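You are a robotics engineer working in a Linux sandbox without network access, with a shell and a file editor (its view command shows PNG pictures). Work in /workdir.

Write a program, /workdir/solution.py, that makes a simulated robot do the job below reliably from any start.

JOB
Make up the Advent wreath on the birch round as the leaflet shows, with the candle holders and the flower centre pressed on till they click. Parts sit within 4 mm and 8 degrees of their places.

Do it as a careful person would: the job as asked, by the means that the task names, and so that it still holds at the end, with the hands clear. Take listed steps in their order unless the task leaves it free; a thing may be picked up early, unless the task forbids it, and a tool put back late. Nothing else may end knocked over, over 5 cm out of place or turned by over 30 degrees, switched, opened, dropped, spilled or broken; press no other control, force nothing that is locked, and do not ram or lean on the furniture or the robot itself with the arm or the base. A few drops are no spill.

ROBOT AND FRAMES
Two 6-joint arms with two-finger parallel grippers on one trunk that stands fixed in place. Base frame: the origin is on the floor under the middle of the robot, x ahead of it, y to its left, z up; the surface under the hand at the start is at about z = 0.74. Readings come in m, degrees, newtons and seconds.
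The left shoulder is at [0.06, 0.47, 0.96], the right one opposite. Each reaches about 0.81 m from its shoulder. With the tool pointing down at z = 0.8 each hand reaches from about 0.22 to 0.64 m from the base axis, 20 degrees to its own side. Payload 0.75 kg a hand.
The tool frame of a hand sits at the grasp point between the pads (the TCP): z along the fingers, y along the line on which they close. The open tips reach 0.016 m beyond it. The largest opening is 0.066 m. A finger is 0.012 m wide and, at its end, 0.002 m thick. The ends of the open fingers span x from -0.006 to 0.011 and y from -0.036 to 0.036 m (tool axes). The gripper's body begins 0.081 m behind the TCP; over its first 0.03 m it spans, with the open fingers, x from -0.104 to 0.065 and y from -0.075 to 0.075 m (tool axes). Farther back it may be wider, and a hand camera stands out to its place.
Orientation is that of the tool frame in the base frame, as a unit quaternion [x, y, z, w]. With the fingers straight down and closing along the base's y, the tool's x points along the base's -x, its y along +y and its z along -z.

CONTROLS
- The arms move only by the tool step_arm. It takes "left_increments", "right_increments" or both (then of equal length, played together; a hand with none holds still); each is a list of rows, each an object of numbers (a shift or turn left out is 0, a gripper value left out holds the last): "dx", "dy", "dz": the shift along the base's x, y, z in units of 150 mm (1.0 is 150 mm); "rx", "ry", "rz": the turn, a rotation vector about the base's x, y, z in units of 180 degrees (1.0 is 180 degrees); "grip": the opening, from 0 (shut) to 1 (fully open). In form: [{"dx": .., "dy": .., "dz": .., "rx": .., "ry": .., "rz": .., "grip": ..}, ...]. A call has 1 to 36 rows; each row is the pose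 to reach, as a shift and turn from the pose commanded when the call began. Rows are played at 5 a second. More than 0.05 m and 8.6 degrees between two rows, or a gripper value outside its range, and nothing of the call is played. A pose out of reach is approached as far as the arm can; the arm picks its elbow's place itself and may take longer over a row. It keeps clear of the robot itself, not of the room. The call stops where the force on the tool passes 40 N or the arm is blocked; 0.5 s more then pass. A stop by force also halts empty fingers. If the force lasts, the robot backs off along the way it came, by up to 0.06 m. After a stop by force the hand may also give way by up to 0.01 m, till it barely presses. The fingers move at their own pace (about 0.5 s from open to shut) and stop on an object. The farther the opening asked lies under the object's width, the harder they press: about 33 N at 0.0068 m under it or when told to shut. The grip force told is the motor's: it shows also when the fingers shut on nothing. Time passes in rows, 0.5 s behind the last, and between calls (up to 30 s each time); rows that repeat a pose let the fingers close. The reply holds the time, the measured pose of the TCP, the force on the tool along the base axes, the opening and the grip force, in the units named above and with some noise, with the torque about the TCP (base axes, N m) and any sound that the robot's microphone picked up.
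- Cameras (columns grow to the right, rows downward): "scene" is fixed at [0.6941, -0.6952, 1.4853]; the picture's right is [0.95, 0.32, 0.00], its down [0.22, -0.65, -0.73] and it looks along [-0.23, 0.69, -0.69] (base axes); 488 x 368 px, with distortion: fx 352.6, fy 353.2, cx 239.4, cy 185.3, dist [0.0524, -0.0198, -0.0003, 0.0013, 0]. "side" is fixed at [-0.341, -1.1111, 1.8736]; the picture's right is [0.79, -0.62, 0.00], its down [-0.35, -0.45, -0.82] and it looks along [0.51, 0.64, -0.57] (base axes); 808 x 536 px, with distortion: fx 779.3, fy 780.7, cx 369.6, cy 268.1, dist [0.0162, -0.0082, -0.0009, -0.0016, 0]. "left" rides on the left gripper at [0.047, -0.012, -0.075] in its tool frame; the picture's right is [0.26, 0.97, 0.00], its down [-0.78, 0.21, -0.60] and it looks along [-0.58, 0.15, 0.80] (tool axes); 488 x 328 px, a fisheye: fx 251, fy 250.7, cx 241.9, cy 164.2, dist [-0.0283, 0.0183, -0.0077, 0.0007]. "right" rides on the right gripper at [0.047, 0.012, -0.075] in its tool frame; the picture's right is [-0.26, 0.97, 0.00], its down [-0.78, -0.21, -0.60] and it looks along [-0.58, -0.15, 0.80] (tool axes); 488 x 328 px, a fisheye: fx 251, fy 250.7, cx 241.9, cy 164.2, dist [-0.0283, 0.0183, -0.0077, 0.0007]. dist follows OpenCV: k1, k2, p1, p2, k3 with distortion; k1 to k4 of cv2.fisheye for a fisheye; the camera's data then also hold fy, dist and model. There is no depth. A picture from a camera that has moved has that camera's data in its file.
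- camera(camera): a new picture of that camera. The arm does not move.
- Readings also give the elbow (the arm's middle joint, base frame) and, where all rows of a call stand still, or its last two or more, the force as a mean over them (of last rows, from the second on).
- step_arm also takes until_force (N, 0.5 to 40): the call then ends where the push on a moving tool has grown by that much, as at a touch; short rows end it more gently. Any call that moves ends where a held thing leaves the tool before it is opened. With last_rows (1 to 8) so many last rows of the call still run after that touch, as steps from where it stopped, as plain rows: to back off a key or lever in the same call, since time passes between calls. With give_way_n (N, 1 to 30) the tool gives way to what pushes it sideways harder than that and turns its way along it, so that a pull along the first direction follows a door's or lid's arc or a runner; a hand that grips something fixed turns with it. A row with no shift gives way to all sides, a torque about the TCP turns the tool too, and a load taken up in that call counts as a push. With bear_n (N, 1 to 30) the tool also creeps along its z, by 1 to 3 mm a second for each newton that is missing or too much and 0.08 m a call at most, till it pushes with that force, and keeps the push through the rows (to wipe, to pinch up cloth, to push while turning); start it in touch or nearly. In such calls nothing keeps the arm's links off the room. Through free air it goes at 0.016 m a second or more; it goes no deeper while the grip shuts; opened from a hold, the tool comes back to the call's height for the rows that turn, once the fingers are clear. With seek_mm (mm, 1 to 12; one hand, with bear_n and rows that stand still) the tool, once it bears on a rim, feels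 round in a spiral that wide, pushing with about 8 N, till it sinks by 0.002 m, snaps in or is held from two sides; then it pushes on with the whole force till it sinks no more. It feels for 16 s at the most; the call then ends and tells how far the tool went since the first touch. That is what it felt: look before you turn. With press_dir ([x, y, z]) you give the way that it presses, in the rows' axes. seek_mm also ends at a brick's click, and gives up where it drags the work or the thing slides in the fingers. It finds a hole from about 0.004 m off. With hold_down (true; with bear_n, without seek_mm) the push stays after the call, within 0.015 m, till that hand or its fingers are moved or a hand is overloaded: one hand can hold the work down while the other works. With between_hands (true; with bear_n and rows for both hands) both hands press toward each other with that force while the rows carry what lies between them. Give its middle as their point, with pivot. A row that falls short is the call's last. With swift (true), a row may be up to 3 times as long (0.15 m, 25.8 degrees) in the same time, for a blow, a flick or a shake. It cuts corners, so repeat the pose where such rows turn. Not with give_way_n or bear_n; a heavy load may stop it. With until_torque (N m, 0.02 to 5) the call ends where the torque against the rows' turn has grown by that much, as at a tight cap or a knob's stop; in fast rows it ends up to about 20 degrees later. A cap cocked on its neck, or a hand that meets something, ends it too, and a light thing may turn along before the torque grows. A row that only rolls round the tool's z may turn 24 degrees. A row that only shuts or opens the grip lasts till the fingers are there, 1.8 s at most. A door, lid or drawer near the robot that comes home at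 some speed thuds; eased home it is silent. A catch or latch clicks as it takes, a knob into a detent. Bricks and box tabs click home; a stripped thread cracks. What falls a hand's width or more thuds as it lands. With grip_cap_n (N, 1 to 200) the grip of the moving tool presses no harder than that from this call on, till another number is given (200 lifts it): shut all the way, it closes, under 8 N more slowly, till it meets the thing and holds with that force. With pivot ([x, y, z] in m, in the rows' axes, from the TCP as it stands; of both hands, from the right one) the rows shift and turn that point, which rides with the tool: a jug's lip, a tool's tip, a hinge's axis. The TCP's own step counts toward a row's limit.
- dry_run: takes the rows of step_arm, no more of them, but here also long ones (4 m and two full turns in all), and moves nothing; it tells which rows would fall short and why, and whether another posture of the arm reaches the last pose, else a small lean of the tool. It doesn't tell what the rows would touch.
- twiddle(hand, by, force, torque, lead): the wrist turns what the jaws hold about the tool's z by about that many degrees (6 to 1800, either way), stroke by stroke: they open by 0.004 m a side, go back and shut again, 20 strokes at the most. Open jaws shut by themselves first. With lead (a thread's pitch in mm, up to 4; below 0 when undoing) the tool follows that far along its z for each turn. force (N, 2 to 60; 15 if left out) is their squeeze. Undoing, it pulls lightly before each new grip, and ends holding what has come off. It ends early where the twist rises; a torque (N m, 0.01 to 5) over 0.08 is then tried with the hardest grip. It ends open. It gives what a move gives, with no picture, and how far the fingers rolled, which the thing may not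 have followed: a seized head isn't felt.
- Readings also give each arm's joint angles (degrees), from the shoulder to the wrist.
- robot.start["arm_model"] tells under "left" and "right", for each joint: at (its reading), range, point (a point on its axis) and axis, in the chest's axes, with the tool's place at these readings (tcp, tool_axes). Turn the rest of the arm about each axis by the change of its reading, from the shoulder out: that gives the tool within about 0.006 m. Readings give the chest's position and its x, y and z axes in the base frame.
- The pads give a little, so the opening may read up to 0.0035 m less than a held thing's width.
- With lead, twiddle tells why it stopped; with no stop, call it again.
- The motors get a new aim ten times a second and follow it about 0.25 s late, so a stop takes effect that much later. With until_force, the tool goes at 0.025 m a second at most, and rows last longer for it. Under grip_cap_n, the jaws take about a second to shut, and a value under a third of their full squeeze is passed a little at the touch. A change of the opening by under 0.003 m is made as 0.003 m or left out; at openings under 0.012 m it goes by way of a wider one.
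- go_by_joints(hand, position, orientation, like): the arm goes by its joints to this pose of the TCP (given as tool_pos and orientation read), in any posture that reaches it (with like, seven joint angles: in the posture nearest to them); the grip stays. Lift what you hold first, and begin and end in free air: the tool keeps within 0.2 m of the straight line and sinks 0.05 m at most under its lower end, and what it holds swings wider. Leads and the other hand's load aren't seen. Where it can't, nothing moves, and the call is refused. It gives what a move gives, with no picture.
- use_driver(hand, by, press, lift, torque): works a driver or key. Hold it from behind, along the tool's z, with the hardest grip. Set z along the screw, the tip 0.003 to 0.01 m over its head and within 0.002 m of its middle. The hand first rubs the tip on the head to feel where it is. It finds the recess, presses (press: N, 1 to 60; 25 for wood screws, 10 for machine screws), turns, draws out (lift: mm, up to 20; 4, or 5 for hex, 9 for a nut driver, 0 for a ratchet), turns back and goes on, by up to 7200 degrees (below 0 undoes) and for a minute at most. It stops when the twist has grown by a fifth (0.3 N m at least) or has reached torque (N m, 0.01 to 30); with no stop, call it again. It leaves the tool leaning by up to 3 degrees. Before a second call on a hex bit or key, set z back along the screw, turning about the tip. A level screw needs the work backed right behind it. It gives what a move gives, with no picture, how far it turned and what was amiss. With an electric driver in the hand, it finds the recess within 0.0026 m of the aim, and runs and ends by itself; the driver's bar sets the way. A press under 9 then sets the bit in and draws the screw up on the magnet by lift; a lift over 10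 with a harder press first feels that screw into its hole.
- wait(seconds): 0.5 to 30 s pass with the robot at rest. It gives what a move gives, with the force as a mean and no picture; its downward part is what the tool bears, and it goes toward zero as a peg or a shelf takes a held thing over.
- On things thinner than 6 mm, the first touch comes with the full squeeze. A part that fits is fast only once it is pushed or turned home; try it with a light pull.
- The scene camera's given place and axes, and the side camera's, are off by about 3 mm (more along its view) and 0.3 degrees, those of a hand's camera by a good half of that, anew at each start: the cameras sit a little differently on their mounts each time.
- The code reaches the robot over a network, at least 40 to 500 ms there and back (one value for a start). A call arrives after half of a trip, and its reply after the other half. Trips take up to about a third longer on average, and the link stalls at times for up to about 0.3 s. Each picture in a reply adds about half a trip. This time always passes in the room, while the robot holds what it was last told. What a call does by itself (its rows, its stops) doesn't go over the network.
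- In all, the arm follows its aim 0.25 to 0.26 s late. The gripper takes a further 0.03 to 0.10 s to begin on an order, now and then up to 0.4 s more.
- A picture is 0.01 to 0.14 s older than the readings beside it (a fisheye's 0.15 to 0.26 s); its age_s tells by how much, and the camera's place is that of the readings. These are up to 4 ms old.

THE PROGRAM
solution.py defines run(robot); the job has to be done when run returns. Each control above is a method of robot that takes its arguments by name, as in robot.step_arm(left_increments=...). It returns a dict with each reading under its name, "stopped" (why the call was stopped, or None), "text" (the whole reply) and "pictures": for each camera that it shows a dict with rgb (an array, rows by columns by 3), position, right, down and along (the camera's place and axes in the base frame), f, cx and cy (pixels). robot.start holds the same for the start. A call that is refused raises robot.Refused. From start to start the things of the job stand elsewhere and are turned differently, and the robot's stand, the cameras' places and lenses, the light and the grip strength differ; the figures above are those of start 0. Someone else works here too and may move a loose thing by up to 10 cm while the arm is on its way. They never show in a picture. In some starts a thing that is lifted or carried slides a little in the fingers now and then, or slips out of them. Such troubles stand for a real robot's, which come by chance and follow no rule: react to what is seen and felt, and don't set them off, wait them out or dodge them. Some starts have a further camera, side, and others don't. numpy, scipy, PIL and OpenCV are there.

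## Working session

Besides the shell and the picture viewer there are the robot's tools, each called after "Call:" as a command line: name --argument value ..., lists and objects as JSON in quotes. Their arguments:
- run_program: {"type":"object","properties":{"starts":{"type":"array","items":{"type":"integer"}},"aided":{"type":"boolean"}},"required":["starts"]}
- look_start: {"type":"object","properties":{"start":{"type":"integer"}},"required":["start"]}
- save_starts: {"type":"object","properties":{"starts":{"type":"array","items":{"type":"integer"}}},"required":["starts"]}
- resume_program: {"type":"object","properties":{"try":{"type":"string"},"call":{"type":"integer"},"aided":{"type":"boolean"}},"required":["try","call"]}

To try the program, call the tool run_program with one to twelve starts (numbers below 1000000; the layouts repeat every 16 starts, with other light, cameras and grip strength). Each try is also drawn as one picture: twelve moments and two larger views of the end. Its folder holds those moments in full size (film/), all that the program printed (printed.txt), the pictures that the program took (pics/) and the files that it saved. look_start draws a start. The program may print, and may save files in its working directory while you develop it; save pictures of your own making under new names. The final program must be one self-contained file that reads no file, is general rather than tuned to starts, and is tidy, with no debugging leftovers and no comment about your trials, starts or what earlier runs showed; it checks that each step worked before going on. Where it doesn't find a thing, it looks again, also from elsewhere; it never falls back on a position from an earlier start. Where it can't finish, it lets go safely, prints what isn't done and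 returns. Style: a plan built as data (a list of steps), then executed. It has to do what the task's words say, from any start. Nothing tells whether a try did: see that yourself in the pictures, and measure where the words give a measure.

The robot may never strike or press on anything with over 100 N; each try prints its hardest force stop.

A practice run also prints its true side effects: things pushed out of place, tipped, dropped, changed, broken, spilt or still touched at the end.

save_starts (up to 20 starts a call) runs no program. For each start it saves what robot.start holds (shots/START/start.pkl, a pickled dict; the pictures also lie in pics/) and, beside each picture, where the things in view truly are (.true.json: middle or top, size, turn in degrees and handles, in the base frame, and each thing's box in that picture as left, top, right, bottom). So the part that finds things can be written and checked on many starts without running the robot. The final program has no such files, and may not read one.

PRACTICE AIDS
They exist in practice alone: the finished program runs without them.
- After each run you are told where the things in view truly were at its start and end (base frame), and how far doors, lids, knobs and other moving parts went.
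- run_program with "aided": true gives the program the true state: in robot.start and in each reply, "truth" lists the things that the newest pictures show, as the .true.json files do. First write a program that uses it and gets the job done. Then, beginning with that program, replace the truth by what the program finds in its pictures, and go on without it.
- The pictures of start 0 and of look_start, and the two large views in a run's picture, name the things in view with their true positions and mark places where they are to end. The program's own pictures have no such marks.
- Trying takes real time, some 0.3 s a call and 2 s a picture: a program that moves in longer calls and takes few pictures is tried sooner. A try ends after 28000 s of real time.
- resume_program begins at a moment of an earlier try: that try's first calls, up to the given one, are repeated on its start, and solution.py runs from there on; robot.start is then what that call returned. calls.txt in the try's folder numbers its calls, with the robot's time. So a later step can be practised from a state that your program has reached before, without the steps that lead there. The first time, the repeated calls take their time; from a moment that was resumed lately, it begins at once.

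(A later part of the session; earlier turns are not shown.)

```bash
cd /workdir; ls; cat /tmp/bash_jobs.1000/557fcc0f2e8f/rc 2>/dev/null; cat /tmp/o1 /tmp/o2 | cut -c1-260; wc -l src/*.py
```

```text
__pycache__
build.sh
cal.pkl
common.py
dl.py
dl2.py
dots.py
e7cal.pkl
ed.py
lib.py
lib2.py
mount.pkl
pics
plant.py
rp.py
runs
shape.py
shots
sim.py
solution.py
src
src_016
src_old
st.py
start0
t1.py
t10.py
t11.py
t12.py
t13.py
t14.py
t15.py
t16.py
t17.py
t18.py
t19.py
t2.py
t20.py
t21.py
t22.py
t23.py
t24.py
t25.py
t26.py
t27.py
t28.py
t29.py
t3.py
t30.py
t31.py
t32.py
t33.py
t34.py
t35.py
t36.py
t37.py
t38.py
t39.py
t4.py
t40.py
t41.py
t42.py
t43.py
t44.py
t45.py
t46.py
t47.py
t48.py
t49.py
t5.py
t50.py
t51.py
t52.py
t53.py
t54.py
t55.py
t56.py
t57.py
t58.py
t59.py
t6.py
t60.py
t61.py
t62.py
t63.py
t64.py
t65.py
t66.py
t67.py
t68.py
t69.py
t7.py
t70.py
t71.py
t72.py
t8.py
t9.py
v
0
0 r50:3 | r35:2 | r35:3 | 9l30:4 0l10:2 6l10:2 3l10:2 | 10l35:3 7l25:2 1l25:2 TURN([754. 346.] t101 NOGRIP) | 8l30:2 11l30:1 2l20:2 5l25:2 | 0l40:2 9r35:1 3r45:2 6r30:1 t115
1 r40:2 | r35:2 | r35:4 | 9l30:4 0l10:2 6l30:4 3l35:6 | 10l35:2 7l25:2 1l35:7(t76) TURN([308. 390.] t123 -130..130) | 8l30:2 11l30:1 2l20:2 5l25:2 | 0l40:2 9r35:1 3r45:2 6r30:1 t108
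2 r35:2 | r35:2 | r45:7(t0) | 9l35:4 0l15:2 6l10:2 3l15:2 | 10l35:2 7l25:2 1l20:2 4l50:4 | 8l35:3 11l30:1 2l25:2 none | 0l50:3 9r35:1 3r40:1 6r30:1 t116
3 r40:2 | r40:2 | r35:4 | 9l35:4 0l10:2 6l10:2 3l20:3 | 10l35:3 7l25:2 1l25:3 TURN([330. 380.] t123 -130..130) | 8l35:2 11l30:1 2l25:2 5l25:2 | 0l45:2 9r40:1 3r45:2 6r30:1 t120
4 r35:3 | r40:2 | r35:4 | 9l35:4 0l10:2 6l30:4 none | 10l35:2 7l30:2 1l25:2 4l20:3 | 8l30:3 11l25:2 2l25:2 5l55:6(t35) | 0l40:2 9r35:1 3r45:2 6r30:1 t117
5 r35:2 | r35:2 | r35:4 | 9l30:4 0l10:2 6l10:2 3l10:2 | 10l35:2 7l30:2 1l25:2 TURN([574. 480.] t101 -130..130) | 8l30:3 11l25:2 TURN([704. 564.] t66 NOGRIP) none | 0l40:2 9r35:1 3r45:2 6r30:1 t93
6 r50:3 | r35:2 | TURN([ 651. -398.] t0 NOGRIP) | 9l35:4 0l15:2 6l15:2 3l10:3 | 10l35:2 7l25:2 1l25:2 4l25:3 | 8l35:2 11l30:2 2l25:2 none | 0l50:4 9r35:1 3r40:1 6r30:1 t115
7 r35:2 | r40:2 | TURN([ 568. -356.] t98 -90..90) | 9l30:4 0l10:2 6l10:2 TURN([733. 277.] t90 NOGRIP) | 10l35:2 7l25:2 1l25:2 4l40:4 | 8l35:2 11l25:2 2l20:2 5l25:2 | 0l40:2 9r35:1 3r45:2 6r30:1 t124
8 r40:2 | r40:2 | r35:4 | 9l30:4 0l15:2 6l10:2 3l20:3 | 10l35:2 7l25:2 1l25:2 4l20:3 | 8l35:2 11l30:1 2l25:2 5l25:2 | 0l40:2 9r35:1 3r45:2 6r30:1 t137
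9 r35:2 | r40:2 | r35:4 | 9l35:4 0l15:2 6l10:2 3l10:2 | 10l35:2 7l25:2 1l25:2 4l10:6 | 8l30:3 11l25:2 2l25:2 5l25:2 | 0l40:2 9r35:1 3r45:2 6r30:1 t135
10 r35:2 | r40:2 | TURN([ 718. -169.] t0 50..50) | 9l30:4 0l10:2 6l10:2 3l25:4 | 10l35:2 7l25:2 TURN([380. 310.] t107 -130..130) TURN([651. 595.] t112 NOGRIP) | 8l35:2 11l25:1 2l25:2 5l25:2 | 0l40:2 9r35:1 3r45:2 6r30:1 t118
11 r40:2 | r40:2 | r35:4 | 9l35:4 0l15:2 6l10:2 3l10:2 | 10l35:3 7l30:2 1l25:2 4l60:6 | 8l35:2 11l30:1 2l25:2 5l25:2 | 0l40:2 9r35:1 3r45:2 6r30:1 t130
12 r35:2 | r35:2 | TURN([ 572. -402.] t94 -90..90) | 9l35:4 0l15:2 6l15:2 3l20:3 | 10l35:2 7l25:2 1l25:2 4l25:3 | 8l35:3 11l25:2 2l25:2 5l25:3 | 0l50:4 9r40:1 3r40:2 6r30:1 t121
13 TURN([ 693. -279.] t0 NOGRIP) | TURN([ 478. -266.] t1 0..0) | r30:3 | 9l35:4 0l15:2 6l15:2 3l25:3 | 10l35:2 7l30:2 1l25:2 4l25:3 | 8l35:3 11l30:2 2l20:2 5l25:2 | 0l50:4 9r35:1 3r40:1 6r30:1 t131
14 r35:2 | r35:2 | r35:4 | 9l35:4 0l15:2 6l15:2 3l10:2 | 10l35:2 7l35:2 1l25:2 4l25:3 | 8l35:3 11l30:2 2l25:2 5l25:2 | 0l50:4 9r35:1 3r40:1 6r30:1 t132
15 r40:2 | r40:2 | r35:4 | 9l35:4 0l15:2 6l25:3 TURN([706. 291.] t46 -80..90) | 10l35:2 7l30:2 1l25:2 4l20:3 | 8l35:3 11l30:1 2l25:2 5l25:2 | 0l40:2 9r40:1 3r45:2 TURN([687. -86.] t164 NOGRIP) t117
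   158 src/a1_geometry.py
   287 src/a2_views.py
   243 src/a3_arm.py
   216 src/a4_world.py
   109 src/a5_sight.py
   176 src/a6_search.py
    95 src/a7_moves.py
   159 src/a8_grips.py
   299 src/a9_actions.py
    45 src/dev.py
    22 src/e10.py
    34 src/e2.py
    34 src/e3.py
    30 src/e4.py
    24 src/e5.py
    35 src/e6.py
    26 src/e7.py
     1 src/e8.py
    15 src/e9.py
    42 src/exp0.py
    22 src/kin0.py
   171 src/z_plan.py
  2243 total
```

```bash
cd /workdir; cat src/a1_geometry.py src/a3_arm.py
```

```text
"""Make up the Advent wreath on the birch round.

Both arms calibrate themselves on the holes of the round. Every part is then
found with a hand camera, gripped, measured again in the fingers, set in its
place and checked. Lengths are in metres and angles in radians.
"""
from contextlib import contextmanager, suppress
from copy import copy
from dataclasses import dataclass
from functools import cached_property
from itertools import chain, islice

import cv2
import numpy as np
from scipy.ndimage import distance_transform_edt
from scipy.optimize import least_squares
from scipy.spatial import cKDTree
from scipy.spatial.transform import Rotation

MM, DEG = 1e-3, np.pi / 180
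UP = np.array([0.0, 0.0, 1.0])


class Trouble(Exception):
    """A step did not go as planned."""


class Stopped(Trouble):
    """The robot broke off a move."""


# ---------------------------------------------------------------- geometry

def rot_x(a):
    c, s = np.cos(a), np.sin(a)
    return np.array([[1, 0, 0], [0, c, -s], [0, s, c]])


def rot_y(a):
    c, s = np.cos(a), np.sin(a)
    return np.array([[c, 0, s], [0, 1, 0], [-s, 0, c]])


def rot_z(a):
    c, s = np.cos(a), np.sin(a)
    return np.array([[c, -s, 0], [s, c, 0], [0, 0, 1]])


def turn(vector):
    """The rotation matrix of a rotation vector."""
    return cv2.Rodrigues(np.asarray(vector, float))[0]


def turn_of(matrix):
    """The rotation vector of a rotation matrix."""
    return Rotation.from_matrix(matrix).as_rotvec()


def pose(position, rotation=np.eye(3)):
    result = np.eye(4)
    result[:3, :3], result[:3, 3] = rotation, position
    return result


def inverse(frame):
    return pose(-frame[:3, 3] @ frame[:3, :3], frame[:3, :3].T)


def carry(frame, points):
    """Points given in a frame, expressed in that frame's parent."""
    return np.asarray(points) @ frame[:3, :3].T + frame[:3, 3]


def shifted(frame, shift):
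    return pose(frame[:3, 3] + shift, frame[:3, :3])


def norm(vectors):
    return np.sqrt(np.sum(np.square(vectors), axis=-1))


def unit(vectors):
    return np.asarray(vectors) / np.maximum(norm(vectors), 1e-12)[..., None]


def angle_between(a, b):
    return np.arccos(np.clip(np.sum(unit(a) * unit(b), axis=-1), -1, 1))


def wrap(angle, period=2 * np.pi):
    return (angle + period / 2) % period - period / 2


def heading(angle):
    return np.stack([np.cos(angle), np.sin(angle), np.zeros_like(angle)], axis=-1)


def bearing(vector):
    return np.arctan2(vector[..., 1], vector[..., 0])


def swing(source, target):
    """The smallest rotation that takes one direction to another."""
    axis = np.cross(source, target)
    if norm(axis) < 1e-9:
        axis = np.cross(source, [0.6, 0.8, 0.0])
    return turn(unit(axis) * angle_between(source, target))


def attitude(yaw, lean):
    """Fingers down, tips leaning out along the yaw, closing line level."""
    return rot_z(yaw) @ rot_y(-lean) @ np.diag([-1.0, 1.0, -1.0])


# -------------------------------------------------------------- kinematics

UPPER_ARM, FOREARM, WRIST_TO_TCP = np.array([0.0597, 0.0, 0.30]), 0.30, 0.1997
WRIST_REACH = 0.600
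LINK_TO_TOOL = np.array([[0.0, 0, 1], [0, 1, 0], [-1, 0, 0]])
JOINT_LOW = np.array([-170, -95, -80, -150, 12, -160]) * DEG
JOINT_HIGH = np.array([170, 66, 82, 150, 120, 160]) * DEG


def forward(shoulder, q):
    """The tool frame at these joint angles."""
    upper = rot_z(q[0]) @ rot_y(q[1])
    fore = upper @ rot_y(q[2])
    hand = fore @ rot_x(q[3]) @ rot_y(q[4]) @ rot_x(q[5])
    tcp = shoulder + upper @ UPPER_ARM + fore[:, 0] * FOREARM + hand[:, 0] * WRIST_TO_TCP
    return pose(tcp, hand @ LINK_TO_TOOL)


def backward(shoulder, tool):
    """The joint angles, elbow up, that come nearest to a tool frame."""
    wrist = tool[:3, 3] - WRIST_TO_TCP * tool[:3, 2] - shoulder
    upper, span = norm(UPPER_ARM), norm(wrist)
    rise = np.arcsin(wrist[2] / span)
    at_shoulder = np.arccos(np.clip((upper**2 + span**2 - FOREARM**2) / (2 * upper * span), -1, 1))
    at_wrist = np.arccos(np.clip((FOREARM**2 + span**2 - upper**2) / (2 * FOREARM * span), -1, 1))
    waist, lift = bearing(wrist), np.arctan2(UPPER_ARM[2], UPPER_ARM[0]) - rise - at_shoulder
    w = (rot_z(waist) @ rot_y(at_wrist - rise)).T @ tool[:3, :3] @ LINK_TO_TOOL.T
    return np.array([waist, lift, at_wrist - rise - lift, np.arctan2(w[1, 0], -w[2, 0]),
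                     np.arccos(np.clip(w[0, 0], -1, 1)), np.arctan2(w[0, 1], w[0, 2])])


def solve(shoulder, tool):
    """Joint angles for a tool frame, or None where the arm is not at ease or too near the trunk."""
    wrist = tool[:3, 3] - WRIST_TO_TCP * tool[:3, 2]
    if norm(wrist - shoulder) > WRIST_REACH or wrist[0] < np.interp(wrist[2], (1.0, 1.03), (0.22, 0.15)):
        return None
    q = backward(shoulder, tool)
    return q if np.all((q > JOINT_LOW) & (q < JOINT_HIGH)) else None


def jacobian(function, x, step=1e-5):
    base = function(x)
    return np.stack([(function(x + d) - base) / step for d in np.eye(len(x)) * step], axis=-1)



# -------------------------------------------------------------------- arms

MAX_OPENING, PRESS_LIMIT = 0.066, 31.0
# How far a joint rests from its aim after being dragged to larger or to smaller angles.
LAG_UP = np.array([-0.22, 0.35, -0.3, -0.25, -0.25, -0.25]) * DEG
LAG_DOWN = np.array([0.2, 2.5, 0.7, 0.25, 0.45, 0.25]) * DEG
PLAY_DOUBT = np.array([0.1, 0.2, 0.3, 0.4, 0.3, 0.3]) * DEG
STIFFNESS = np.array([43, 265, 227, 10, 37, 10])


def between(start, end, pace, spin=6 * DEG):
    """Frames along a straight line, the end included."""
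    shift, twist = (end - start)[:3, 3], turn_of(end[:3, :3] @ start[:3, :3].T)
    count = int(np.ceil(max(norm(shift) / pace, norm(twist) / spin, 1)))
    return [pose(start[:3, 3] + share * shift, turn(share * twist) @ start[:3, :3])
            for share in np.arange(1, count + 1) / count]


def sweep(shoulder, start, end, pace=0.03):
    """Joint angles along a straight line in joint space, easing out."""
    for count in range(1, 200):
        path = start + np.sin(np.linspace(0, np.pi / 2, count + 1))[:, None] * (end - start)
        frames = [forward(shoulder, q) for q in path]
        if all(len(between(a, b, pace)) == 1 for a, b in zip(frames, frames[1:])):
            return list(path[1:])


class Play:
    """Guesses at the two ends of each joint's dead band, sharpened by how the joint answers small moves."""

    def __init__(self, random, lag):
        self.random = random
        self.ends = np.array([LAG_UP, LAG_DOWN])[:, None] + random.normal(size=(400, 6)) * PLAY_DOUBT
        self.ends += random.normal(size=self.ends.shape) * (LAG_DOWN - LAG_UP) / 7
        self.learn(lag, np.zeros(6))

    def moves(self, lag, guesses=None):
        """How far the joints would move from these lags behind their aims, by each guess."""
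        low, high = self.ends[:, :guesses]
        return np.clip(lag[..., None, :], low, high) - lag[..., None, :]

    def learn(self, lag, moved):
        odds = (1 + ((self.moves(lag) - moved) / (0.15 * DEG))**2)**-3
        for joint, chance in enumerate((odds / odds.sum(0)).T):
            self.ends[:, :, joint] = self.ends[:, self.random.choice(len(chance), len(chance), p=chance), joint]
        self.ends += self.random.normal(size=self.ends.shape) * 0.04 * DEG


class Arm:
    """One arm. Joint angles are the motors'; frames are the calibrated ones."""

    def __init__(self, robot, side):
        self.robot, self.side, self.errors = robot, side, np.zeros(12)
        model, start = robot.start["arm_model"][side], robot.start
        self.shoulder = np.array(start["chest position"]) + np.array(model["point"][1]) @ np.array(start["chest axes"])
        self.read(start)
        self.aim = self.q.copy()
        self.mount = inverse(forward(self.shoulder, self.q)) @ camera_frame(start["pictures"][side])
        self.random = np.random.default_rng(0)
        self.home = pose([0.36, 0.5 * np.sign(self.shoulder[1]), 1.0], attitude(0, 10 * DEG))
        self.load = self.white = self.other = self.play = None
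        self.clicked = False

    def read(self, reply):
        """Take a reply in; the joint angles are refined by the tool's pose, which is told more finely."""
        mirror = -np.sign(self.shoulder[1])
        q = (np.delete(reply[self.side + "_joint angles"], 2) * [mirror, 1, 1, mirror, 1, mirror] - [0, 0, 90, 0, 0, 0]) * DEG
        told = pose(reply[self.side + "_tool_pos"], Rotation.from_quat(reply[self.side + "_orientation"]).as_matrix())

        def misfit(angles):
            tool = forward(self.shoulder, angles)
            return np.r_[(tool - told)[:3, 3] / (0.1 * MM), turn_of(tool[:3, :3] @ told[:3, :3].T) / (0.05 * DEG), (angles - q) / (0.04 * DEG)]

        self.q = q - np.linalg.lstsq(jacobian(misfit, q), misfit(q), rcond=None)[0]
        self.width, self.force = reply[self.side + "_width"], np.array(reply[self.side + "_contact_force"])
        self.reply = reply

    def order(self, control, **arguments):
        try:
            reply = getattr(self.robot, control)(**arguments)
        except self.robot.Refused as refusal:
            raise Trouble(f"refused: {refusal}") from refusal
        self.clicked |= "snap" in reply["text"]
        self.read(reply)
        self.other.read(reply)
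        return reply

    def tool_at(self, q):
        return forward(self.shoulder, q + self.errors[:6])

    @property
    def tool(self):
        return self.tool_at(self.q)

    @property
    def shape(self):
        """Points on the hand and on its load, in the tool frame."""
        return np.vstack([hand_points(self.width)] + ([self.load.points] if self.load else []))

    def joints_for(self, tool):
        return backward(self.shoulder, tool) - self.errors[:6]

    def look(self):
        reply = self.robot.camera(camera=self.side)
        self.other.clicked |= "snap" in reply["text"]
        self.clicked |= "snap" in reply["text"]
        return View(reply["pictures"][self.side], self)

    def send(self, frames, grip=None, **options):
        """Play motor frames as the rows of one call."""
        origin, rows = forward(self.shoulder, self.aim), []
        for frame in frames:
            shift, spin = (frame - origin)[:3, 3] / 0.15, turn_of(frame[:3, :3] @ origin[:3, :3].T) / np.pi
            rows.append(dict(zip(("dx", "dy", "dz", "rx", "ry", "rz"), np.r_[shift, spin].round(9).tolist())))
            if grip is not None:
                rows[-1]["grip"] = float(np.clip(grip / MAX_OPENING, 0, 1))
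        reply = self.order("step_arm", **{self.side + "_increments": rows}, **options)
        self.aim = self.q.copy() if reply["stopped"] else backward(self.shoulder, frames[-1])
        if reply["stopped"]:
            raise Stopped(reply["stopped"])
        if "out of reach" in reply["text"]:
            self.hold()

    def shift(self, shift, rows=1, rest=0, **options):
        origin = forward(self.shoulder, self.aim)
        shares = np.minimum(np.arange(1, rows + rest + 1) / rows, 1)
        self.send([shifted(origin, share * np.asarray(shift)) for share in shares], **options)

    def set_grip(self, opening, **options):
        self.shift(np.zeros(3), grip=opening, **options)

    def relax(self):
        """Aim so that the arm neither moves nor pushes."""
        frames = between(forward(self.shoulder, self.aim), forward(self.shoulder, self.q - (LAG_UP + LAG_DOWN) / 2), 0.006, 2 * DEG)[-30:]
        self.send(frames + frames[-1:])

    def drive(self, path, rest=0, **options):
        """Drag the joints along a path of angles, each aim leading by the joint's friction."""
        frames, last, lag = [forward(self.shoulder, self.aim)], self.q, self.q - self.aim
        for q in path:
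            moving = np.clip(np.abs(q - last) / (0.15 * DEG), 0, 1)
            lag = np.clip(lag + moving * (np.where(q > last, LAG_UP, LAG_DOWN) - lag), LAG_UP, LAG_DOWN)
            frames += between(frames[-1], forward(self.shoulder, q - lag), 0.049, 8.5 * DEG)
            last = q
        frames = frames[1:] + frames[-1:] * rest
        for first in range(0, len(frames), 36):
            self.send(frames[first:first + 36], **options)
        self.play = Play(self.random, self.q - self.aim)

    def line(self, tool, pace=0.015, **options):
        self.drive([self.joints_for(frame) for frame in between(self.tool, tool, pace)], **options)

    def glide(self, q, **options):
        self.drive(sweep(self.shoulder, self.q, q), **options)

    def jump(self, q):
        """Go to q by the robot's own planner, which also resets its aim."""
        tool = forward(self.shoulder, q)
        self.order("go_by_joints", hand=self.side, position=tool[:3, 3].tolist(), like=list(self.reply[self.side + "_joint angles"]),
                   orientation=Rotation.from_matrix(tool[:3, :3]).as_quat().tolist())
        self.aim = np.array(q)

    def hold(self):
        """Reset the aim to where the arm stands."""
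        self.jump(self.q - (LAG_UP + LAG_DOWN) / 2)

    def offset(self, point, target):
        return carry(self.tool, point) - target

    def leverage(self, point):
        """How a point of the tool moves with each joint."""
        return jacobian(lambda q: carry(self.tool_at(q), point), self.q)

    def nudge(self, point, target, weights=(1, 1, 0.5), push=0.0):
        """One shift of the aim that should bring a point of the tool, which bears down with a push, to a target.

        Shifts are preferred that leave the wrist at rest and the shoulder ready to sink.
        Tells by how many newtons the push has grown, if something held the point up.
        """
        origin, before, moving = forward(self.shoulder, self.aim), self.q, self.leverage(point)
        aiming = jacobian(lambda shift: backward(self.shoulder, shifted(origin, shift)), np.zeros(3))
        wanted, lag, yielding = -self.offset(point, target), before - self.aim, moving[2] / STIFFNESS
        low, high = self.play.ends.mean(1)
        if push:
            lag = np.clip(lag - push * yielding, low, high)
        best = wanted
        for spread in (12 * MM, 5 * MM, 2 * MM, 0.7 * MM):
            shifts = np.vstack([best, best + self.random.normal(size=(1000, 3)) * spread])
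            lags = lag - shifts @ aiming.T
            moves = self.play.moves(lags, 16)
            misses = (moves @ moving.T - wanted) * weights
            unrest = np.c_[0.5 * np.maximum(lags[:, 1] - low[1], 0), 0.25 * moves.mean(1)[:, 2:]] * MM / DEG
            best = shifts[np.argmin(norm(misses.mean(1))**2 + 0.3 * misses.var(1).sum(1) + norm(unrest)**2 + 0.001 * norm(shifts)**2)]
        expected = moving @ self.play.moves(lag - aiming @ best).mean(0)
        debug('nudge', best / MM, 'want', wanted / MM, 'exp', expected / MM, (self.play.moves(lag - aiming @ best).mean(0) / DEG).round(2).tolist())
        self.shift(best, rows=int(norm(best) / 0.008) + 1, rest=1)
        debug('   got', moving @ (self.q - before) / MM, ((self.q - before) / DEG).round(2).tolist())
        return (moving @ (self.q - before) - expected)[2] / (moving[2] @ yielding)

    def steer(self, point, target, weights=(1, 1, 0.5)):
        """A nudge in free air, which also teaches where the joints' dead bands end."""
        before = self.q
        self.nudge(point, target, weights)
        self.play.learn(before - self.aim, self.q - before)

    def settle(self, point, target, tolerance, tries):
        """Steer until a point of the tool is at a target."""
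        tolerance = np.asarray(tolerance)
        for _ in range(tries):
            if norm(self.offset(point, target) / tolerance) > 1:
                self.steer(point, target, tolerance.min() / tolerance)

    def sink(self, point, target, force, push=0.0):
        """Take a point of the tool straight down to a target, pushing with no more than a force; tells the push."""
        for _ in range(12):
            height = self.offset(point, target)[2]
            if height < 0.5 * MM or push > force or self.clicked:
                break
            push = max(push + self.nudge(point, target + max(height - 3 * MM, -1 * MM) * UP, (1, 1, 0.7), push), 0.0)
            debug('  sink', self.offset(point, target) / MM, push, self.force, (self.q - self.aim) / DEG)
        return push

    def press(self, point, spot, inward):
        """Bear down harder and harder till a click, keeping a point of the tool over a spot; wiggle at the end."""
        drawn = np.zeros(3)
        with suppress(Stopped):
            for _ in range(25):
                if self.clicked or self.force[2] > PRESS_LIMIT:
                    break
                moving = self.leverage(point)
                give = moving @ (moving[2] / STIFFNESS)
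                before, drawn = drawn, drawn - 0.7 * self.offset(point, spot) * [1, 1, 0]
                drawn *= min(1, 3 * MM / max(norm(drawn), MM))
                self.shift(drawn - before - 2.5 * give * [inward, inward, 1], rows=2, rest=1)
                debug('  press', self.offset(point, spot) / MM, self.force, (self.q - self.aim) / DEG)
            outward = heading(bearing(spot - self.shoulder))
            for way in (outward, np.cross(UP, outward)):
                if not self.clicked:
                    origin = forward(self.shoulder, self.aim)
                    self.send([shifted(origin, size * MM * way) for size in (2, 4, 4, 2, 0, -2, -4, -4, -2, 0)])
                    debug('  press wiggle', self.offset(point, spot) / MM, self.force, (self.q - self.aim) / DEG)
```

```bash
cd /workdir; cat src/a2_views.py src/a4_world.py
```

```text
# ------------------------------------------------------------------- views

def camera_frame(picture):
    axes = np.array([picture["right"], picture["down"], picture["along"]], float).T
    return pose(picture["position"], Rotation.from_matrix(axes).as_matrix())


class View:
    """A hand camera's picture, placed by the arm's calibration."""

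    def __init__(self, picture, arm):
        self.rgb, self.arm, self.width = picture["rgb"], arm, arm.width
        self.focal = np.array([picture["f"], picture["fy"]])
        self.centre = np.array([picture["cx"], picture["cy"]])
        self.lens = np.r_[np.asarray(picture["dist"], float)[::-1], 1.0]
        self.q = arm.q
        self.place()

    def frame_for(self, errors):
        tool = forward(self.arm.shoulder, self.q + errors[:6])
        return tool @ pose(errors[6:9], turn(errors[9:12])) @ self.arm.mount

    def place(self):
        self.tool = forward(self.arm.shoulder, self.q + self.arm.errors[:6])
        self.frame = self.frame_for(self.arm.errors)
        self.eye = self.frame[:3, 3]
        return self

    def project(self, points, frame=None):
        frame = self.frame if frame is None else frame
        local = (np.asarray(points) - frame[:3, 3]) @ frame[:3, :3]
        off_axis = np.maximum(norm(local[..., :2]), 1e-12)
        angle = np.minimum(np.arctan2(off_axis, local[..., 2]), 1.5)
        radius = angle * np.polyval(self.lens, angle**2)
        return self.centre + self.focal * local[..., :2] * (radius / off_axis)[..., None]

    def rays(self, pixels):
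        flat = (np.asarray(pixels, float) - self.centre) / self.focal
        radius = angle = np.maximum(norm(flat), 1e-12)
        for _ in range(4):
            angle = radius / np.polyval(self.lens, angle**2)
        local = np.concatenate([flat * (np.sin(angle) / radius)[..., None], np.cos(angle)[..., None]], -1)
        return local @ self.frame[:3, :3].T

    def on_level(self, pixels, z):
        rays = self.rays(pixels)
        return self.eye + rays * ((z - self.eye[2]) / np.minimum(rays[..., 2], -1e-3))[..., None]

    @cached_property
    def smooth(self):
        return blur(self.rgb, 0.7)

    @cached_property
    def tones(self):
        """Log red/green, log blue/green and log green, each against the mat's."""
        red, green, blue = cv2.split(np.log(self.smooth + 6) - self.arm.white)
        return red - green, blue - green, green

    @property
    def fingers(self):
        return [carry(self.tool, finger_points(self.width, side)) for side in (-1, 1)]

    @cached_property
    def clear(self):
        """1 where neither a finger nor the lens hood is in the way."""
        mask = np.zeros(self.rgb.shape[:2], np.uint8)
        cv2.circle(mask, self.centre.astype(int).tolist(), 256, 1, -1)
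        for finger in self.fingers:
            fill(mask, self.project(finger), 0)
        return cv2.erode(mask, disc(5), borderValue=0).astype(np.float32)

    def without(self, *bodies):
        """This view with convex bodies, given by points, masked out as well."""
        other, mask = copy(self), self.clear.copy()
        for points in bodies:
            fill(mask, self.project(points), 0)
        other.clear = cv2.erode(mask, disc(3))
        return other

    @cached_property
    def colours(self):
        """For each colour of the parts, from -1 (surely not) to 1 (surely)."""
        red, blue, green = self.tones
        across, down = np.gradient(np.log(np.exp(green) + 0.1))
        a, b, c = (blur(product, 2.2) for product in (across * across, down * down, across * down))
        grain = np.sqrt(np.maximum((a + b) / 2 - np.hypot((a - b) / 2, c), 0))
        grain = np.log(cv2.medianBlur(np.clip(grain * 1275, 0, 255).astype(np.uint8), 13) / np.float32(1275) + 0.005)
        soft_red, soft_blue = blur(red, 1.5), blur(blue, 1.5)
        tests = {"green": [(-0.17 - red) / 0.1],
                 "red": [(red - 0.75) / 0.2, (blue + 0.7) / 0.15],
                 "pink": [(red - 0.39) / 0.08, (0.95 - red) / 0.1, (blue + 0.2 + 0.35 * red) / 0.1],
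                 "brass": [(-0.6 - blue) / 0.15, (red - 0.05) / 0.1, (-blue - red) / 0.1],
                 "scales": [(grain + 3.2) / 0.4, (soft_red - 0.07) / 0.04, (0.42 - soft_red) / 0.06, (soft_blue + 0.33) / 0.06]}
        colours = {name: np.clip(np.min(margins, axis=0), -1, 1) for name, margins in tests.items()}
        for name, glint in (("pink", (red > -0.03) & (blue > 0.03) & (green > -0.6)), ("brass", green > 0)):
            colours[name] = np.where(glint, cv2.morphologyEx(colours[name], cv2.MORPH_CLOSE, disc(21)), colours[name])
        return {**colours, "pin": (red - blue) / 0.15, "bore": -np.log(norm(self.smooth) + 30) / 0.3}


def disc(size):
    return cv2.getStructuringElement(cv2.MORPH_ELLIPSE, (size, size))


def blur(image, sigma):
    return cv2.GaussianBlur(np.float32(image), (0, 0), sigma)


def fill(image, pixels, value):
    cv2.fillConvexPoly(image, cv2.convexHull(np.int32(np.clip(pixels, -2000, 2000) * 16)), value, shift=4)


def sample(image, pixels):
    """An image's values at a table of pixels; 0 outside it."""
    return cv2.remap(image, np.float32(pixels), None, cv2.INTER_LINEAR)


def find_dots(view):
    """Dark spots on bare wood: column, row and area of each."""
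    grey = blur(view.rgb @ np.float32([0.45, 0.45, 0.1]), 0.7)
    ground = cv2.morphologyEx(grey, cv2.MORPH_CLOSE, disc(25))
    dark = (grey < 0.68 * ground) & (ground > 60)
    count, labels, boxes, _ = cv2.connectedComponentsWithStats(dark.astype(np.uint8))
    dots = []
    for label in range(1, count):
        x, y, w, h, area = boxes[label]
        cut = min(x, y) < 4 or x + w > grey.shape[1] - 4 or y + h > grey.shape[0] - 4
        if cut or not max(3, 0.45 * w * h) <= area <= 1200:
            continue
        window = np.s_[y - 4:y + h + 4, x - 4:x + w + 4]
        spot = (labels[window] == label).astype(np.uint8)
        inner = cv2.dilate(spot, np.ones((3, 3), np.uint8))
        ring = (cv2.dilate(spot, disc(7)) > 0) & (inner == 0)
        wood = np.median(grey[window][ring])
        red, green, blue = np.median(view.rgb[window][ring], axis=0)
        if grey[window][ring].min() < 0.62 * wood or grey[window].min() > 0.58 * wood:
            continue
        weight = np.clip(0.9 - grey[window] / wood, 0, 0.45) / 0.45 * inner
        if red > 1.1 * blue and green > 0.6 * red and weight.sum() > 1:
            rows, columns = np.mgrid[window]
            dots.append([np.average(columns, weights=weight), np.average(rows, weights=weight), weight.sum()])
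    return np.array(dots).reshape(-1, 3)


def pair_up(found, expected, limit):
    """Indices of the found and expected points that are each other's nearest."""
    if not len(found) or not len(expected):
        return np.zeros((2, 0), int)
    apart = norm(found[:, None] - expected[None])
    pairs = [(i, j) for i, j in enumerate(apart.argmin(1)) if apart[i, j] < limit and apart[:, j].argmin() == i]
    return np.array(pairs, int).reshape(-1, 2).T


# ------------------------------------------------------------- calibration

TABLE_TOP, MAT_TOP, RACK_TOP, ROUND_TOP = 0.740, 0.748, 0.767, 0.773
RACK_ROWS = (0.19, 0.26, 0.33, -0.19)
RACK_HOLES = np.array([(x, y, RACK_TOP) for y in RACK_ROWS for x in (-0.105, -0.035, 0.035, 0.105)])
CANDLE_SLOTS = range(24, 28)
HOLE_RING = 0.103
HOLE_ANGLES = (45 + 30 * np.arange(12)) * DEG
ARM_DOUBT = np.r_[np.array([1.5, 0.6, 0.6, 4, 1.2, 2.5]) * DEG, [2 * MM] * 3, [0.25 * DEG] * 3]
DOT_NOISE = 0.35


def flat_frame(x, y, yaw):
    return pose([x, y, 0], rot_z(yaw))


def holes_of(x, y, yaw):
    """The round's twelve holes, anticlockwise; every third takes a holder."""
    return np.array([x, y, ROUND_TOP]) + HOLE_RING * heading(HOLE_ANGLES + yaw)


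def find_round(view):
    """The round's place in one view and its dots by hole, without prior knowledge."""
    dots = find_dots(view)
    flat = view.on_level(dots[:, :2], ROUND_TOP) @ [1, 1j, 0]
    ring = HOLE_RING * np.exp(1j * HOLE_ANGLES)
    guesses = []
    for a in flat:
        for b in flat:
            scale = (b - a) / (ring[1] - ring[0])
            if 0.7 < abs(scale) < 1.4:
                miss = np.abs(flat[:, None] - (a + scale * (ring - ring[0]))).min(0)
                guesses.append((np.exp(-(miss / 0.015)**2).sum(), a - scale * ring[0], scale))
    best = None
    for _, middle, scale in sorted(guesses, key=lambda guess: -guess[0])[:8]:
        spot = np.array([middle.real, middle.imag, np.angle(scale)])
        holes, bent = holes_of(*spot), np.zeros(6)

        def seen(change):
            return view.project(holes, pose(view.eye + change[:3], turn(change[3:]) @ view.frame[:3, :3]))

        i, j = pair_up(np.c_[flat.real, flat.imag], (middle + scale * ring).view(float).reshape(-1, 2), 0.018)
        for limit in (6, 3, 1.5):
            if len(i) >= 4:
                bent = least_squares(lambda c: np.r_[(seen(c)[j] - dots[i, :2]).ravel(), c[:3] / 0.04, c[3:] / 0.1],
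                                     bent, loss="soft_l1").x
                i, j = pair_up(dots[:, :2], seen(bent), limit)
        if len(i) >= 6 and norm(bent[3:]) < 12 * DEG and (best is None or len(i) > len(best[1])):
            best = spot, i, j
    if best is None:
        return None
    spot, i, j = best
    reach = holes_of(*spot)[j] - view.eye
    size = dots[i, 2] * norm(reach)**3 / -reach[:, 2]
    first = int(np.argmax([size[j % 3 == k].mean() if np.any(j % 3 == k) else 0 for k in range(3)]))
    yaw = wrap(spot[2] + first * 30 * DEG, 90 * DEG)
    j = (j + round((spot[2] - yaw) / (30 * DEG))) % 12
    return np.r_[spot[:2], yaw], dots[i, :2], j


class Calibration:
    """One estimate of both arms' errors and of the place and turn of the round and of the mat."""

    def __init__(self, arms):
        self.state = np.zeros(30)
        self.cover = np.diag(np.r_[ARM_DOUBT, ARM_DOUBT, np.ones(6)]**2)
        self.spot, self.mat = self.state[24:27], self.state[27:]
        self.slots = {arm.side: slice(12 * k, 12 * k + 12) for k, arm in enumerate(arms)}
        for arm in arms:
            arm.errors = self.state[self.slots[arm.side]]

    @property
    def middle(self):
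        return np.r_[self.spot[:2], ROUND_TOP]

    def holes(self, state=None):
        """The twelve holes of the round, then those of the racks."""
        state = self.state if state is None else state
        return np.vstack([holes_of(*state[24:27]), carry(flat_frame(*state[27:]), RACK_HOLES)])

    def predict(self, state, sightings):
        holes = self.holes(state)
        return np.concatenate([view.project(holes[j], view.frame_for(state[self.slots[view.arm.side]])).ravel()
                               for view, _, j in sightings])

    def learn(self, sightings):
        """Take (view, pixels, holes) sightings in, if they agree with each other."""
        sightings = [sighting for sighting in sightings if len(sighting[2])]
        if not sightings:
            return False
        seen = np.concatenate([pixels.ravel() for _, pixels, _ in sightings])
        state, known = self.state.copy(), np.linalg.inv(self.cover)
        for tolerance in (30, 10, 3, 1.5, 1, 1):
            miss = seen - self.predict(state, sightings)
            slope = jacobian(lambda s: self.predict(s, sightings), state)
            weighted = slope.T / (1 + (miss / tolerance)**2) / DOT_NOISE**2
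            cover = np.linalg.inv(known + weighted @ slope)
            state = state + cover @ (weighted @ miss - known @ (state - self.state))
        self.miss = np.percentile(np.abs(miss), 70)
        if self.miss < 1.5:
            self.state[:], self.cover = state, cover
        return self.miss < 1.5

    def sighting(self, view, holes, slack):
        """The dots of a view that lie about where these holes are expected."""
        holes = np.array(list(holes), int)
        dots, expected = find_dots(view), self.holes()[holes]
        room = cv2.distanceTransform(view.clear.astype(np.uint8), cv2.DIST_L2, 3)
        dots = dots[room[dots[:, 1].astype(int), dots[:, 0].astype(int)] > 1 + 0.6 * np.sqrt(dots[:, 2]), :2]
        found = view.on_level(dots, expected[0, 2] if len(holes) else ROUND_TOP)
        i, j = pair_up(found, expected, 3 * slack + 3 * MM)
        if len(i):
            moves = found[i] - expected[j]
            agreed = norm(moves - np.median(moves, axis=0)) < 3 * MM + slack
            i, j = i[agreed], j[agreed]
        return view, dots[i], holes[j]

    def follow(self, sightings, slack):
        """Refresh the place of the round, which may have slid, and place the views anew."""
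        self.cover[24:27, 24:27] += np.diag([slack, slack, slack / HOLE_RING / 2])**2
        agreed = self.learn(sightings)
        for view, _, _ in sightings:
            view.place()
        return agreed

    @contextmanager
    def supple(self):
        """For a while, let the arms' errors give way to what is seen in their present postures."""
        errors, cover = self.state[:24].copy(), self.cover.copy()
        self.cover[:24, :24] += np.diag(np.tile(np.r_[[0.2 * DEG] * 6, np.zeros(6)], 2)**2)
        try:
            yield
        finally:
            self.state[:24], self.cover = errors, cover


# ------------------------------------------------------------------- world

def lathe(rings, count):
    """Points on circles about the z axis, each given by height and radius."""
    circle = heading(np.arange(count) * 2 * np.pi / count)
    return (rings[:, None, :1] * UP + rings[:, None, 1:] * circle).reshape(-1, 3)


class Kind:
    """A sort of part: convex round pieces, and any leaves.

    A piece has a colour, the mm by which its outline may stray, and rings of (height, radius) in mm above the foot.
    """

    def __init__(self, name, pieces, middle, core, bore=None, leaves=0, leaf=()):
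        self.name, self.middle, self.core, self.leaves = name, middle * MM, core * MM, leaves
        self.colour, sections = pieces[-1][0], [np.array(rings, float) for _, _, rings in pieces]
        self.pieces = [(colour, rough * MM, lathe(np.array(rings) * MM, 36)) for colour, rough, rings in pieces]
        self.bore = None if bore is None else np.array(bore) * MM
        if leaves:
            blade = np.array([(x, side * y, z) for x, y, z in leaf for side in (-1, 1)]) * MM
            self.pieces += [(self.colour, 2 * MM, blade @ rot_z(2 * np.pi * k / leaves)) for k in range(leaves)]
            sections.append(np.array([(0, leaf[-1][0] / 2), (0, leaf[-1][0]), (3, leaf[-1][0])]))
        self.rings = np.vstack(sections) * MM
        self.hull = lathe(self.rings, 24 if leaves else 12)
        self.height, self.radius = self.rings.max(0)
        solid = np.zeros((200, 200), np.uint8)
        for rings in sections:
            fill(solid, np.vstack([rings[:, ::-1], rings[:, ::-1] * [0, 1]]) + [0, 40], 1)
        self.gaps = (distance_transform_edt(1 - solid) - distance_transform_edt(solid) + solid) * MM

    def distance(self, height, radius):
        place = np.stack([height / MM + 40, radius / MM], -1)
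        cell = np.clip(place, 0, 199)
        return self.gaps[tuple(np.rint(cell).astype(int).T)].T + norm(place - cell) * MM

    def at(self, middle, axis=UP, spin=0.0):
        return Part(self, pose(middle - self.middle * axis, swing(UP, axis) @ rot_z(spin)))


PIN = ("pin", 0, [(0, 1.9), (0.8, 2.75), (16, 2.75)])
BALL = [(37.7 - 16.75 * np.cos(a), 16.75 * np.sin(a)) for a in np.linspace(0, np.pi, 19)]
GREEN = Kind("green leaf whorl", [("green", 0.5, [(0, 8), (12, 8)])], 4, 34, (12, 2.9), 6,
             [(0, 0, 4), (20, 15, 4), (31, 17.2, 4), (41, 15.8, 4.7), (51, 10.8, 5.2), (58, 5.8, 5.6), (64.3, 0, 6)])
RED = Kind("red petal whorl", [("red", 0.5, [(0, 8), (12, 8)])], 4, 30, (12, 2.9), 7,
           [(0, 0, 4), (17, 13.5, 4), (27, 14.7, 4), (35, 12.5, 4.7), (42, 8.8, 5.2), (47, 4.9, 5.6), (52, 0, 6)])
CENTRE = Kind("flower centre", [("brass", 0.1, [(0, 8.7), (12.5, 8.8), (14.2, 8.6), (17.3, 4.5)])], 8, 8, (0, 3.3))
HOLDER = Kind("candle holder", [("brass", 0, [(0, 3), (0.6, 3.75), (16, 3.75)]), ("brass", 0.3, [(14.6, 12), (17.1, 18.7), (17.6, 18.7)]),
                                ("brass", 0.8, [(36, 13.7), (37, 13.7)]), ("brass", 0.3, [(16, 12.4), (35, 12.4)])], 26, 13, (36.5, 12.2))
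CONE = Kind("pine cone pick", [PIN, ("scales", 1.5, [(15, 9), (19, 15), (26, 17.5), (35, 17.5), (45, 12.5), (54, 5)])], 33, 16)
BAUBLE = Kind("bauble pick", [PIN, ("brass", 0.2, [(15.4, 6), (23, 6)]), ("pink", 0.2, BALL)], 37.7, 17)
CANDLE = Kind("red candle", [("red", 0.1, [(0, 9.5), (1, 10.3), (86, 10.3), (96, 3)])], 48, 10)
ROUND = Kind("birch round", [("wood", 2, [(0, 133), (25, 133)]), ("green", 0, [(25, 3), (58, 3)])], 25, 133)
STOCK = {GREEN: 1, RED: 1, CANDLE: 4, BAUBLE: 4, CONE: 4, HOLDER: 4, CENTRE: 1}


@dataclass(eq=False)
class Part:
    """A part with its frame: the origin is its foot and z is its axis."""
    kind: Kind
    frame: np.ndarray

    @property
    def foot(self):
        return self.frame[:3, 3]

    @property
    def axis(self):
        return self.frame[:3, 2]

    @property
    def middle(self):
        return self.foot + self.kind.middle * self.axis

    @property
    def tilt(self):
        return angle_between(self.axis, UP)

    @property
    def points(self):
        return carry(self.frame, self.kind.hull)

    def moved(self, frame):
        return Part(self.kind, frame @ self.frame)

    def changed(self, change):
        """The part shifted by change[:3] and turned about its middle by change[3:]."""
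        return self.moved(pose(self.middle + change[:3], turn(change[3:])) @ pose(-self.middle))

    def change_from(self, other):
        return np.r_[self.middle - other.middle, turn_of(self.frame[:3, :3] @ other.frame[:3, :3].T)]

    def distance(self, points):
        offset = points - self.foot
        height = offset @ self.axis
        return self.kind.distance(height, norm(offset - height[..., None] * self.axis))


def lattice(xs, ys, zs):
    return np.stack(np.meshgrid(xs, ys, zs), -1).reshape(-1, 3) * MM


def finger_points(opening, side):
    """Points on one finger, in the tool frame."""
    points = []
    for z in (16, 12, 7, 2, -4, -11, -19, -28, -38, -50, -63, -76):
        low, high, thick = (np.interp(z, (-76, -50, 16), ends) for ends in ((-20, -24, -4), (20, 28, 7), (26, 28, 2)))
        points.append(lattice(np.linspace(low, high, 3), side * (opening / MM / 2 + np.array([0, thick])), [z]))
    return np.vstack(points)


HAND_BODY = np.vstack([lattice((-20, 0, 20), np.linspace(-75, 75, 11), (-100, -76)),
                       lattice((-40, 18), (-22, 0, 22), np.linspace(-230, -85, 7)),
                       lattice((-112, -90, -68), (-22, 0, 22), (-140, -96)),
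                       lattice((44, 66), (-20, 0, 20), (-85,)), lattice((57,), (-20, 0, 20), (-73,))])


def hand_points(opening):
    return np.vstack([finger_points(opening, -1), finger_points(opening, 1), HAND_BODY])


def block(x, y, z):
    """A box between these bounds: its frame and half sizes."""
    bounds = np.array([x, y, z], float)
    return pose(bounds.mean(1)), np.diff(bounds)[:, 0] / 2


HOLE_DEPTH = 0.015
MAT_BLOCKS = ([block((-0.16, 0.16), (-0.42, 0.42), (0, MAT_TOP))]
              + [block((-0.12, 0.12), (y - 0.015, y + 0.015), (0, RACK_TOP)) for y in RACK_ROWS])
STATION_BLOCKS = [block((-0.174, 0.062), (0.463, 0.8), (0, 0.823)),
                  (pose([0.185, 0, MAT_TOP], rot_y(31 * DEG)) @ pose([0.1, 0, 0.15]), np.array([0.1, 0.23, 0.16])),
                  block((-0.4, 0.6), (-1, 1), (0, TABLE_TOP))]


class World:
    """What is known of the table: the station, the mat with its racks, the round and the parts."""

    def __init__(self, arms):
        self.arms, self.calibration = arms, Calibration(arms)
        self.loose, self.filled, self.vanished, self.tried = [], [], [], []
        arms[0].other, arms[1].other = arms[1], arms[0]

    def without(self, part):
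        other = copy(self)
        other.loose = [loose for loose in self.loose if loose is not part]
        return other

    @property
    def wreath(self):
        return flat_frame(*self.calibration.spot)

    @property
    def parts(self):
        return self.loose + [place.part.moved(self.wreath) for place in self.filled]

    def missing(self, kind):
        return STOCK[kind] - sum(part.kind is kind for part in self.parts)

    def lose(self, part):
        """Note that a part is no longer where it was; the Trouble to raise."""
        self.loose = self.without(part).loose
        self.vanished.append(part)
        return Trouble(f"lost sight of the {part.kind.name}")

    @property
    def mat(self):
        return flat_frame(*self.calibration.mat)

    @property
    def round(self):
        return ROUND.at(self.calibration.middle)

    @property
    def blocks(self):
        mat = self.mat
        return [(mat @ frame, half) for frame, half in MAT_BLOCKS + STATION_BLOCKS]

    def fixed_distance(self, points):
        gaps = self.round.distance(points)
        for frame, half in self.blocks:
            beyond = np.abs(carry(inverse(frame), points)) - half
            gaps = np.minimum(gaps, norm(np.maximum(beyond, 0)) + np.minimum(beyond.max(-1), 0))
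        return gaps

    def in_sight(self, eye, points):
        """Which points no rack, box or leaflet hides from an eye, and which aren't sunk into the round."""
        free = self.round.distance(points) > -1.5 * MM
        for frame, half in self.blocks[1:-1]:
            start, way = carry(inverse(frame), eye), (points - eye) @ frame[:3, :3] + 1e-9
            near, far = (-np.sign(way) * half - start) / way, (np.sign(way) * half - start) / way
            free &= np.maximum(near.max(-1), 0) > np.minimum(far.min(-1), 1)
        return free

    def distance(self, points):
        """How far each point is from everything known."""
        gaps, flat = self.fixed_distance(points), points.reshape(-1, 3)
        low, high = flat.min(0) - 0.1, flat.max(0) + 0.1
        for part in self.parts:
            if np.all((low < part.middle) & (part.middle < high)):
                gaps = np.minimum(gaps, part.distance(points))
        return gaps

    def clearance(self, points):
        return self.distance(points).min()

    def taken(self, point, margin):
        return any(part.distance(point[None])[0] < margin for part in self.parts)

    def socketed(self, part):
        """Whether a part stands on the stem, if it is one for that, or else in a hole or a holder."""
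        miss = part.foot - (self.calibration.middle[None] if part.kind in (GREEN, RED, CENTRE) else self.calibration.holes())
        highest = 0.033 if part.kind in (RED, CENTRE) else 0.008 if part.kind in (GREEN, CANDLE) else -0.005
        return part.tilt < 12 * DEG and np.any((norm(miss[:, :2]) < 5 * MM) & (miss[:, 2] > -0.022) & (miss[:, 2] < highest))
```

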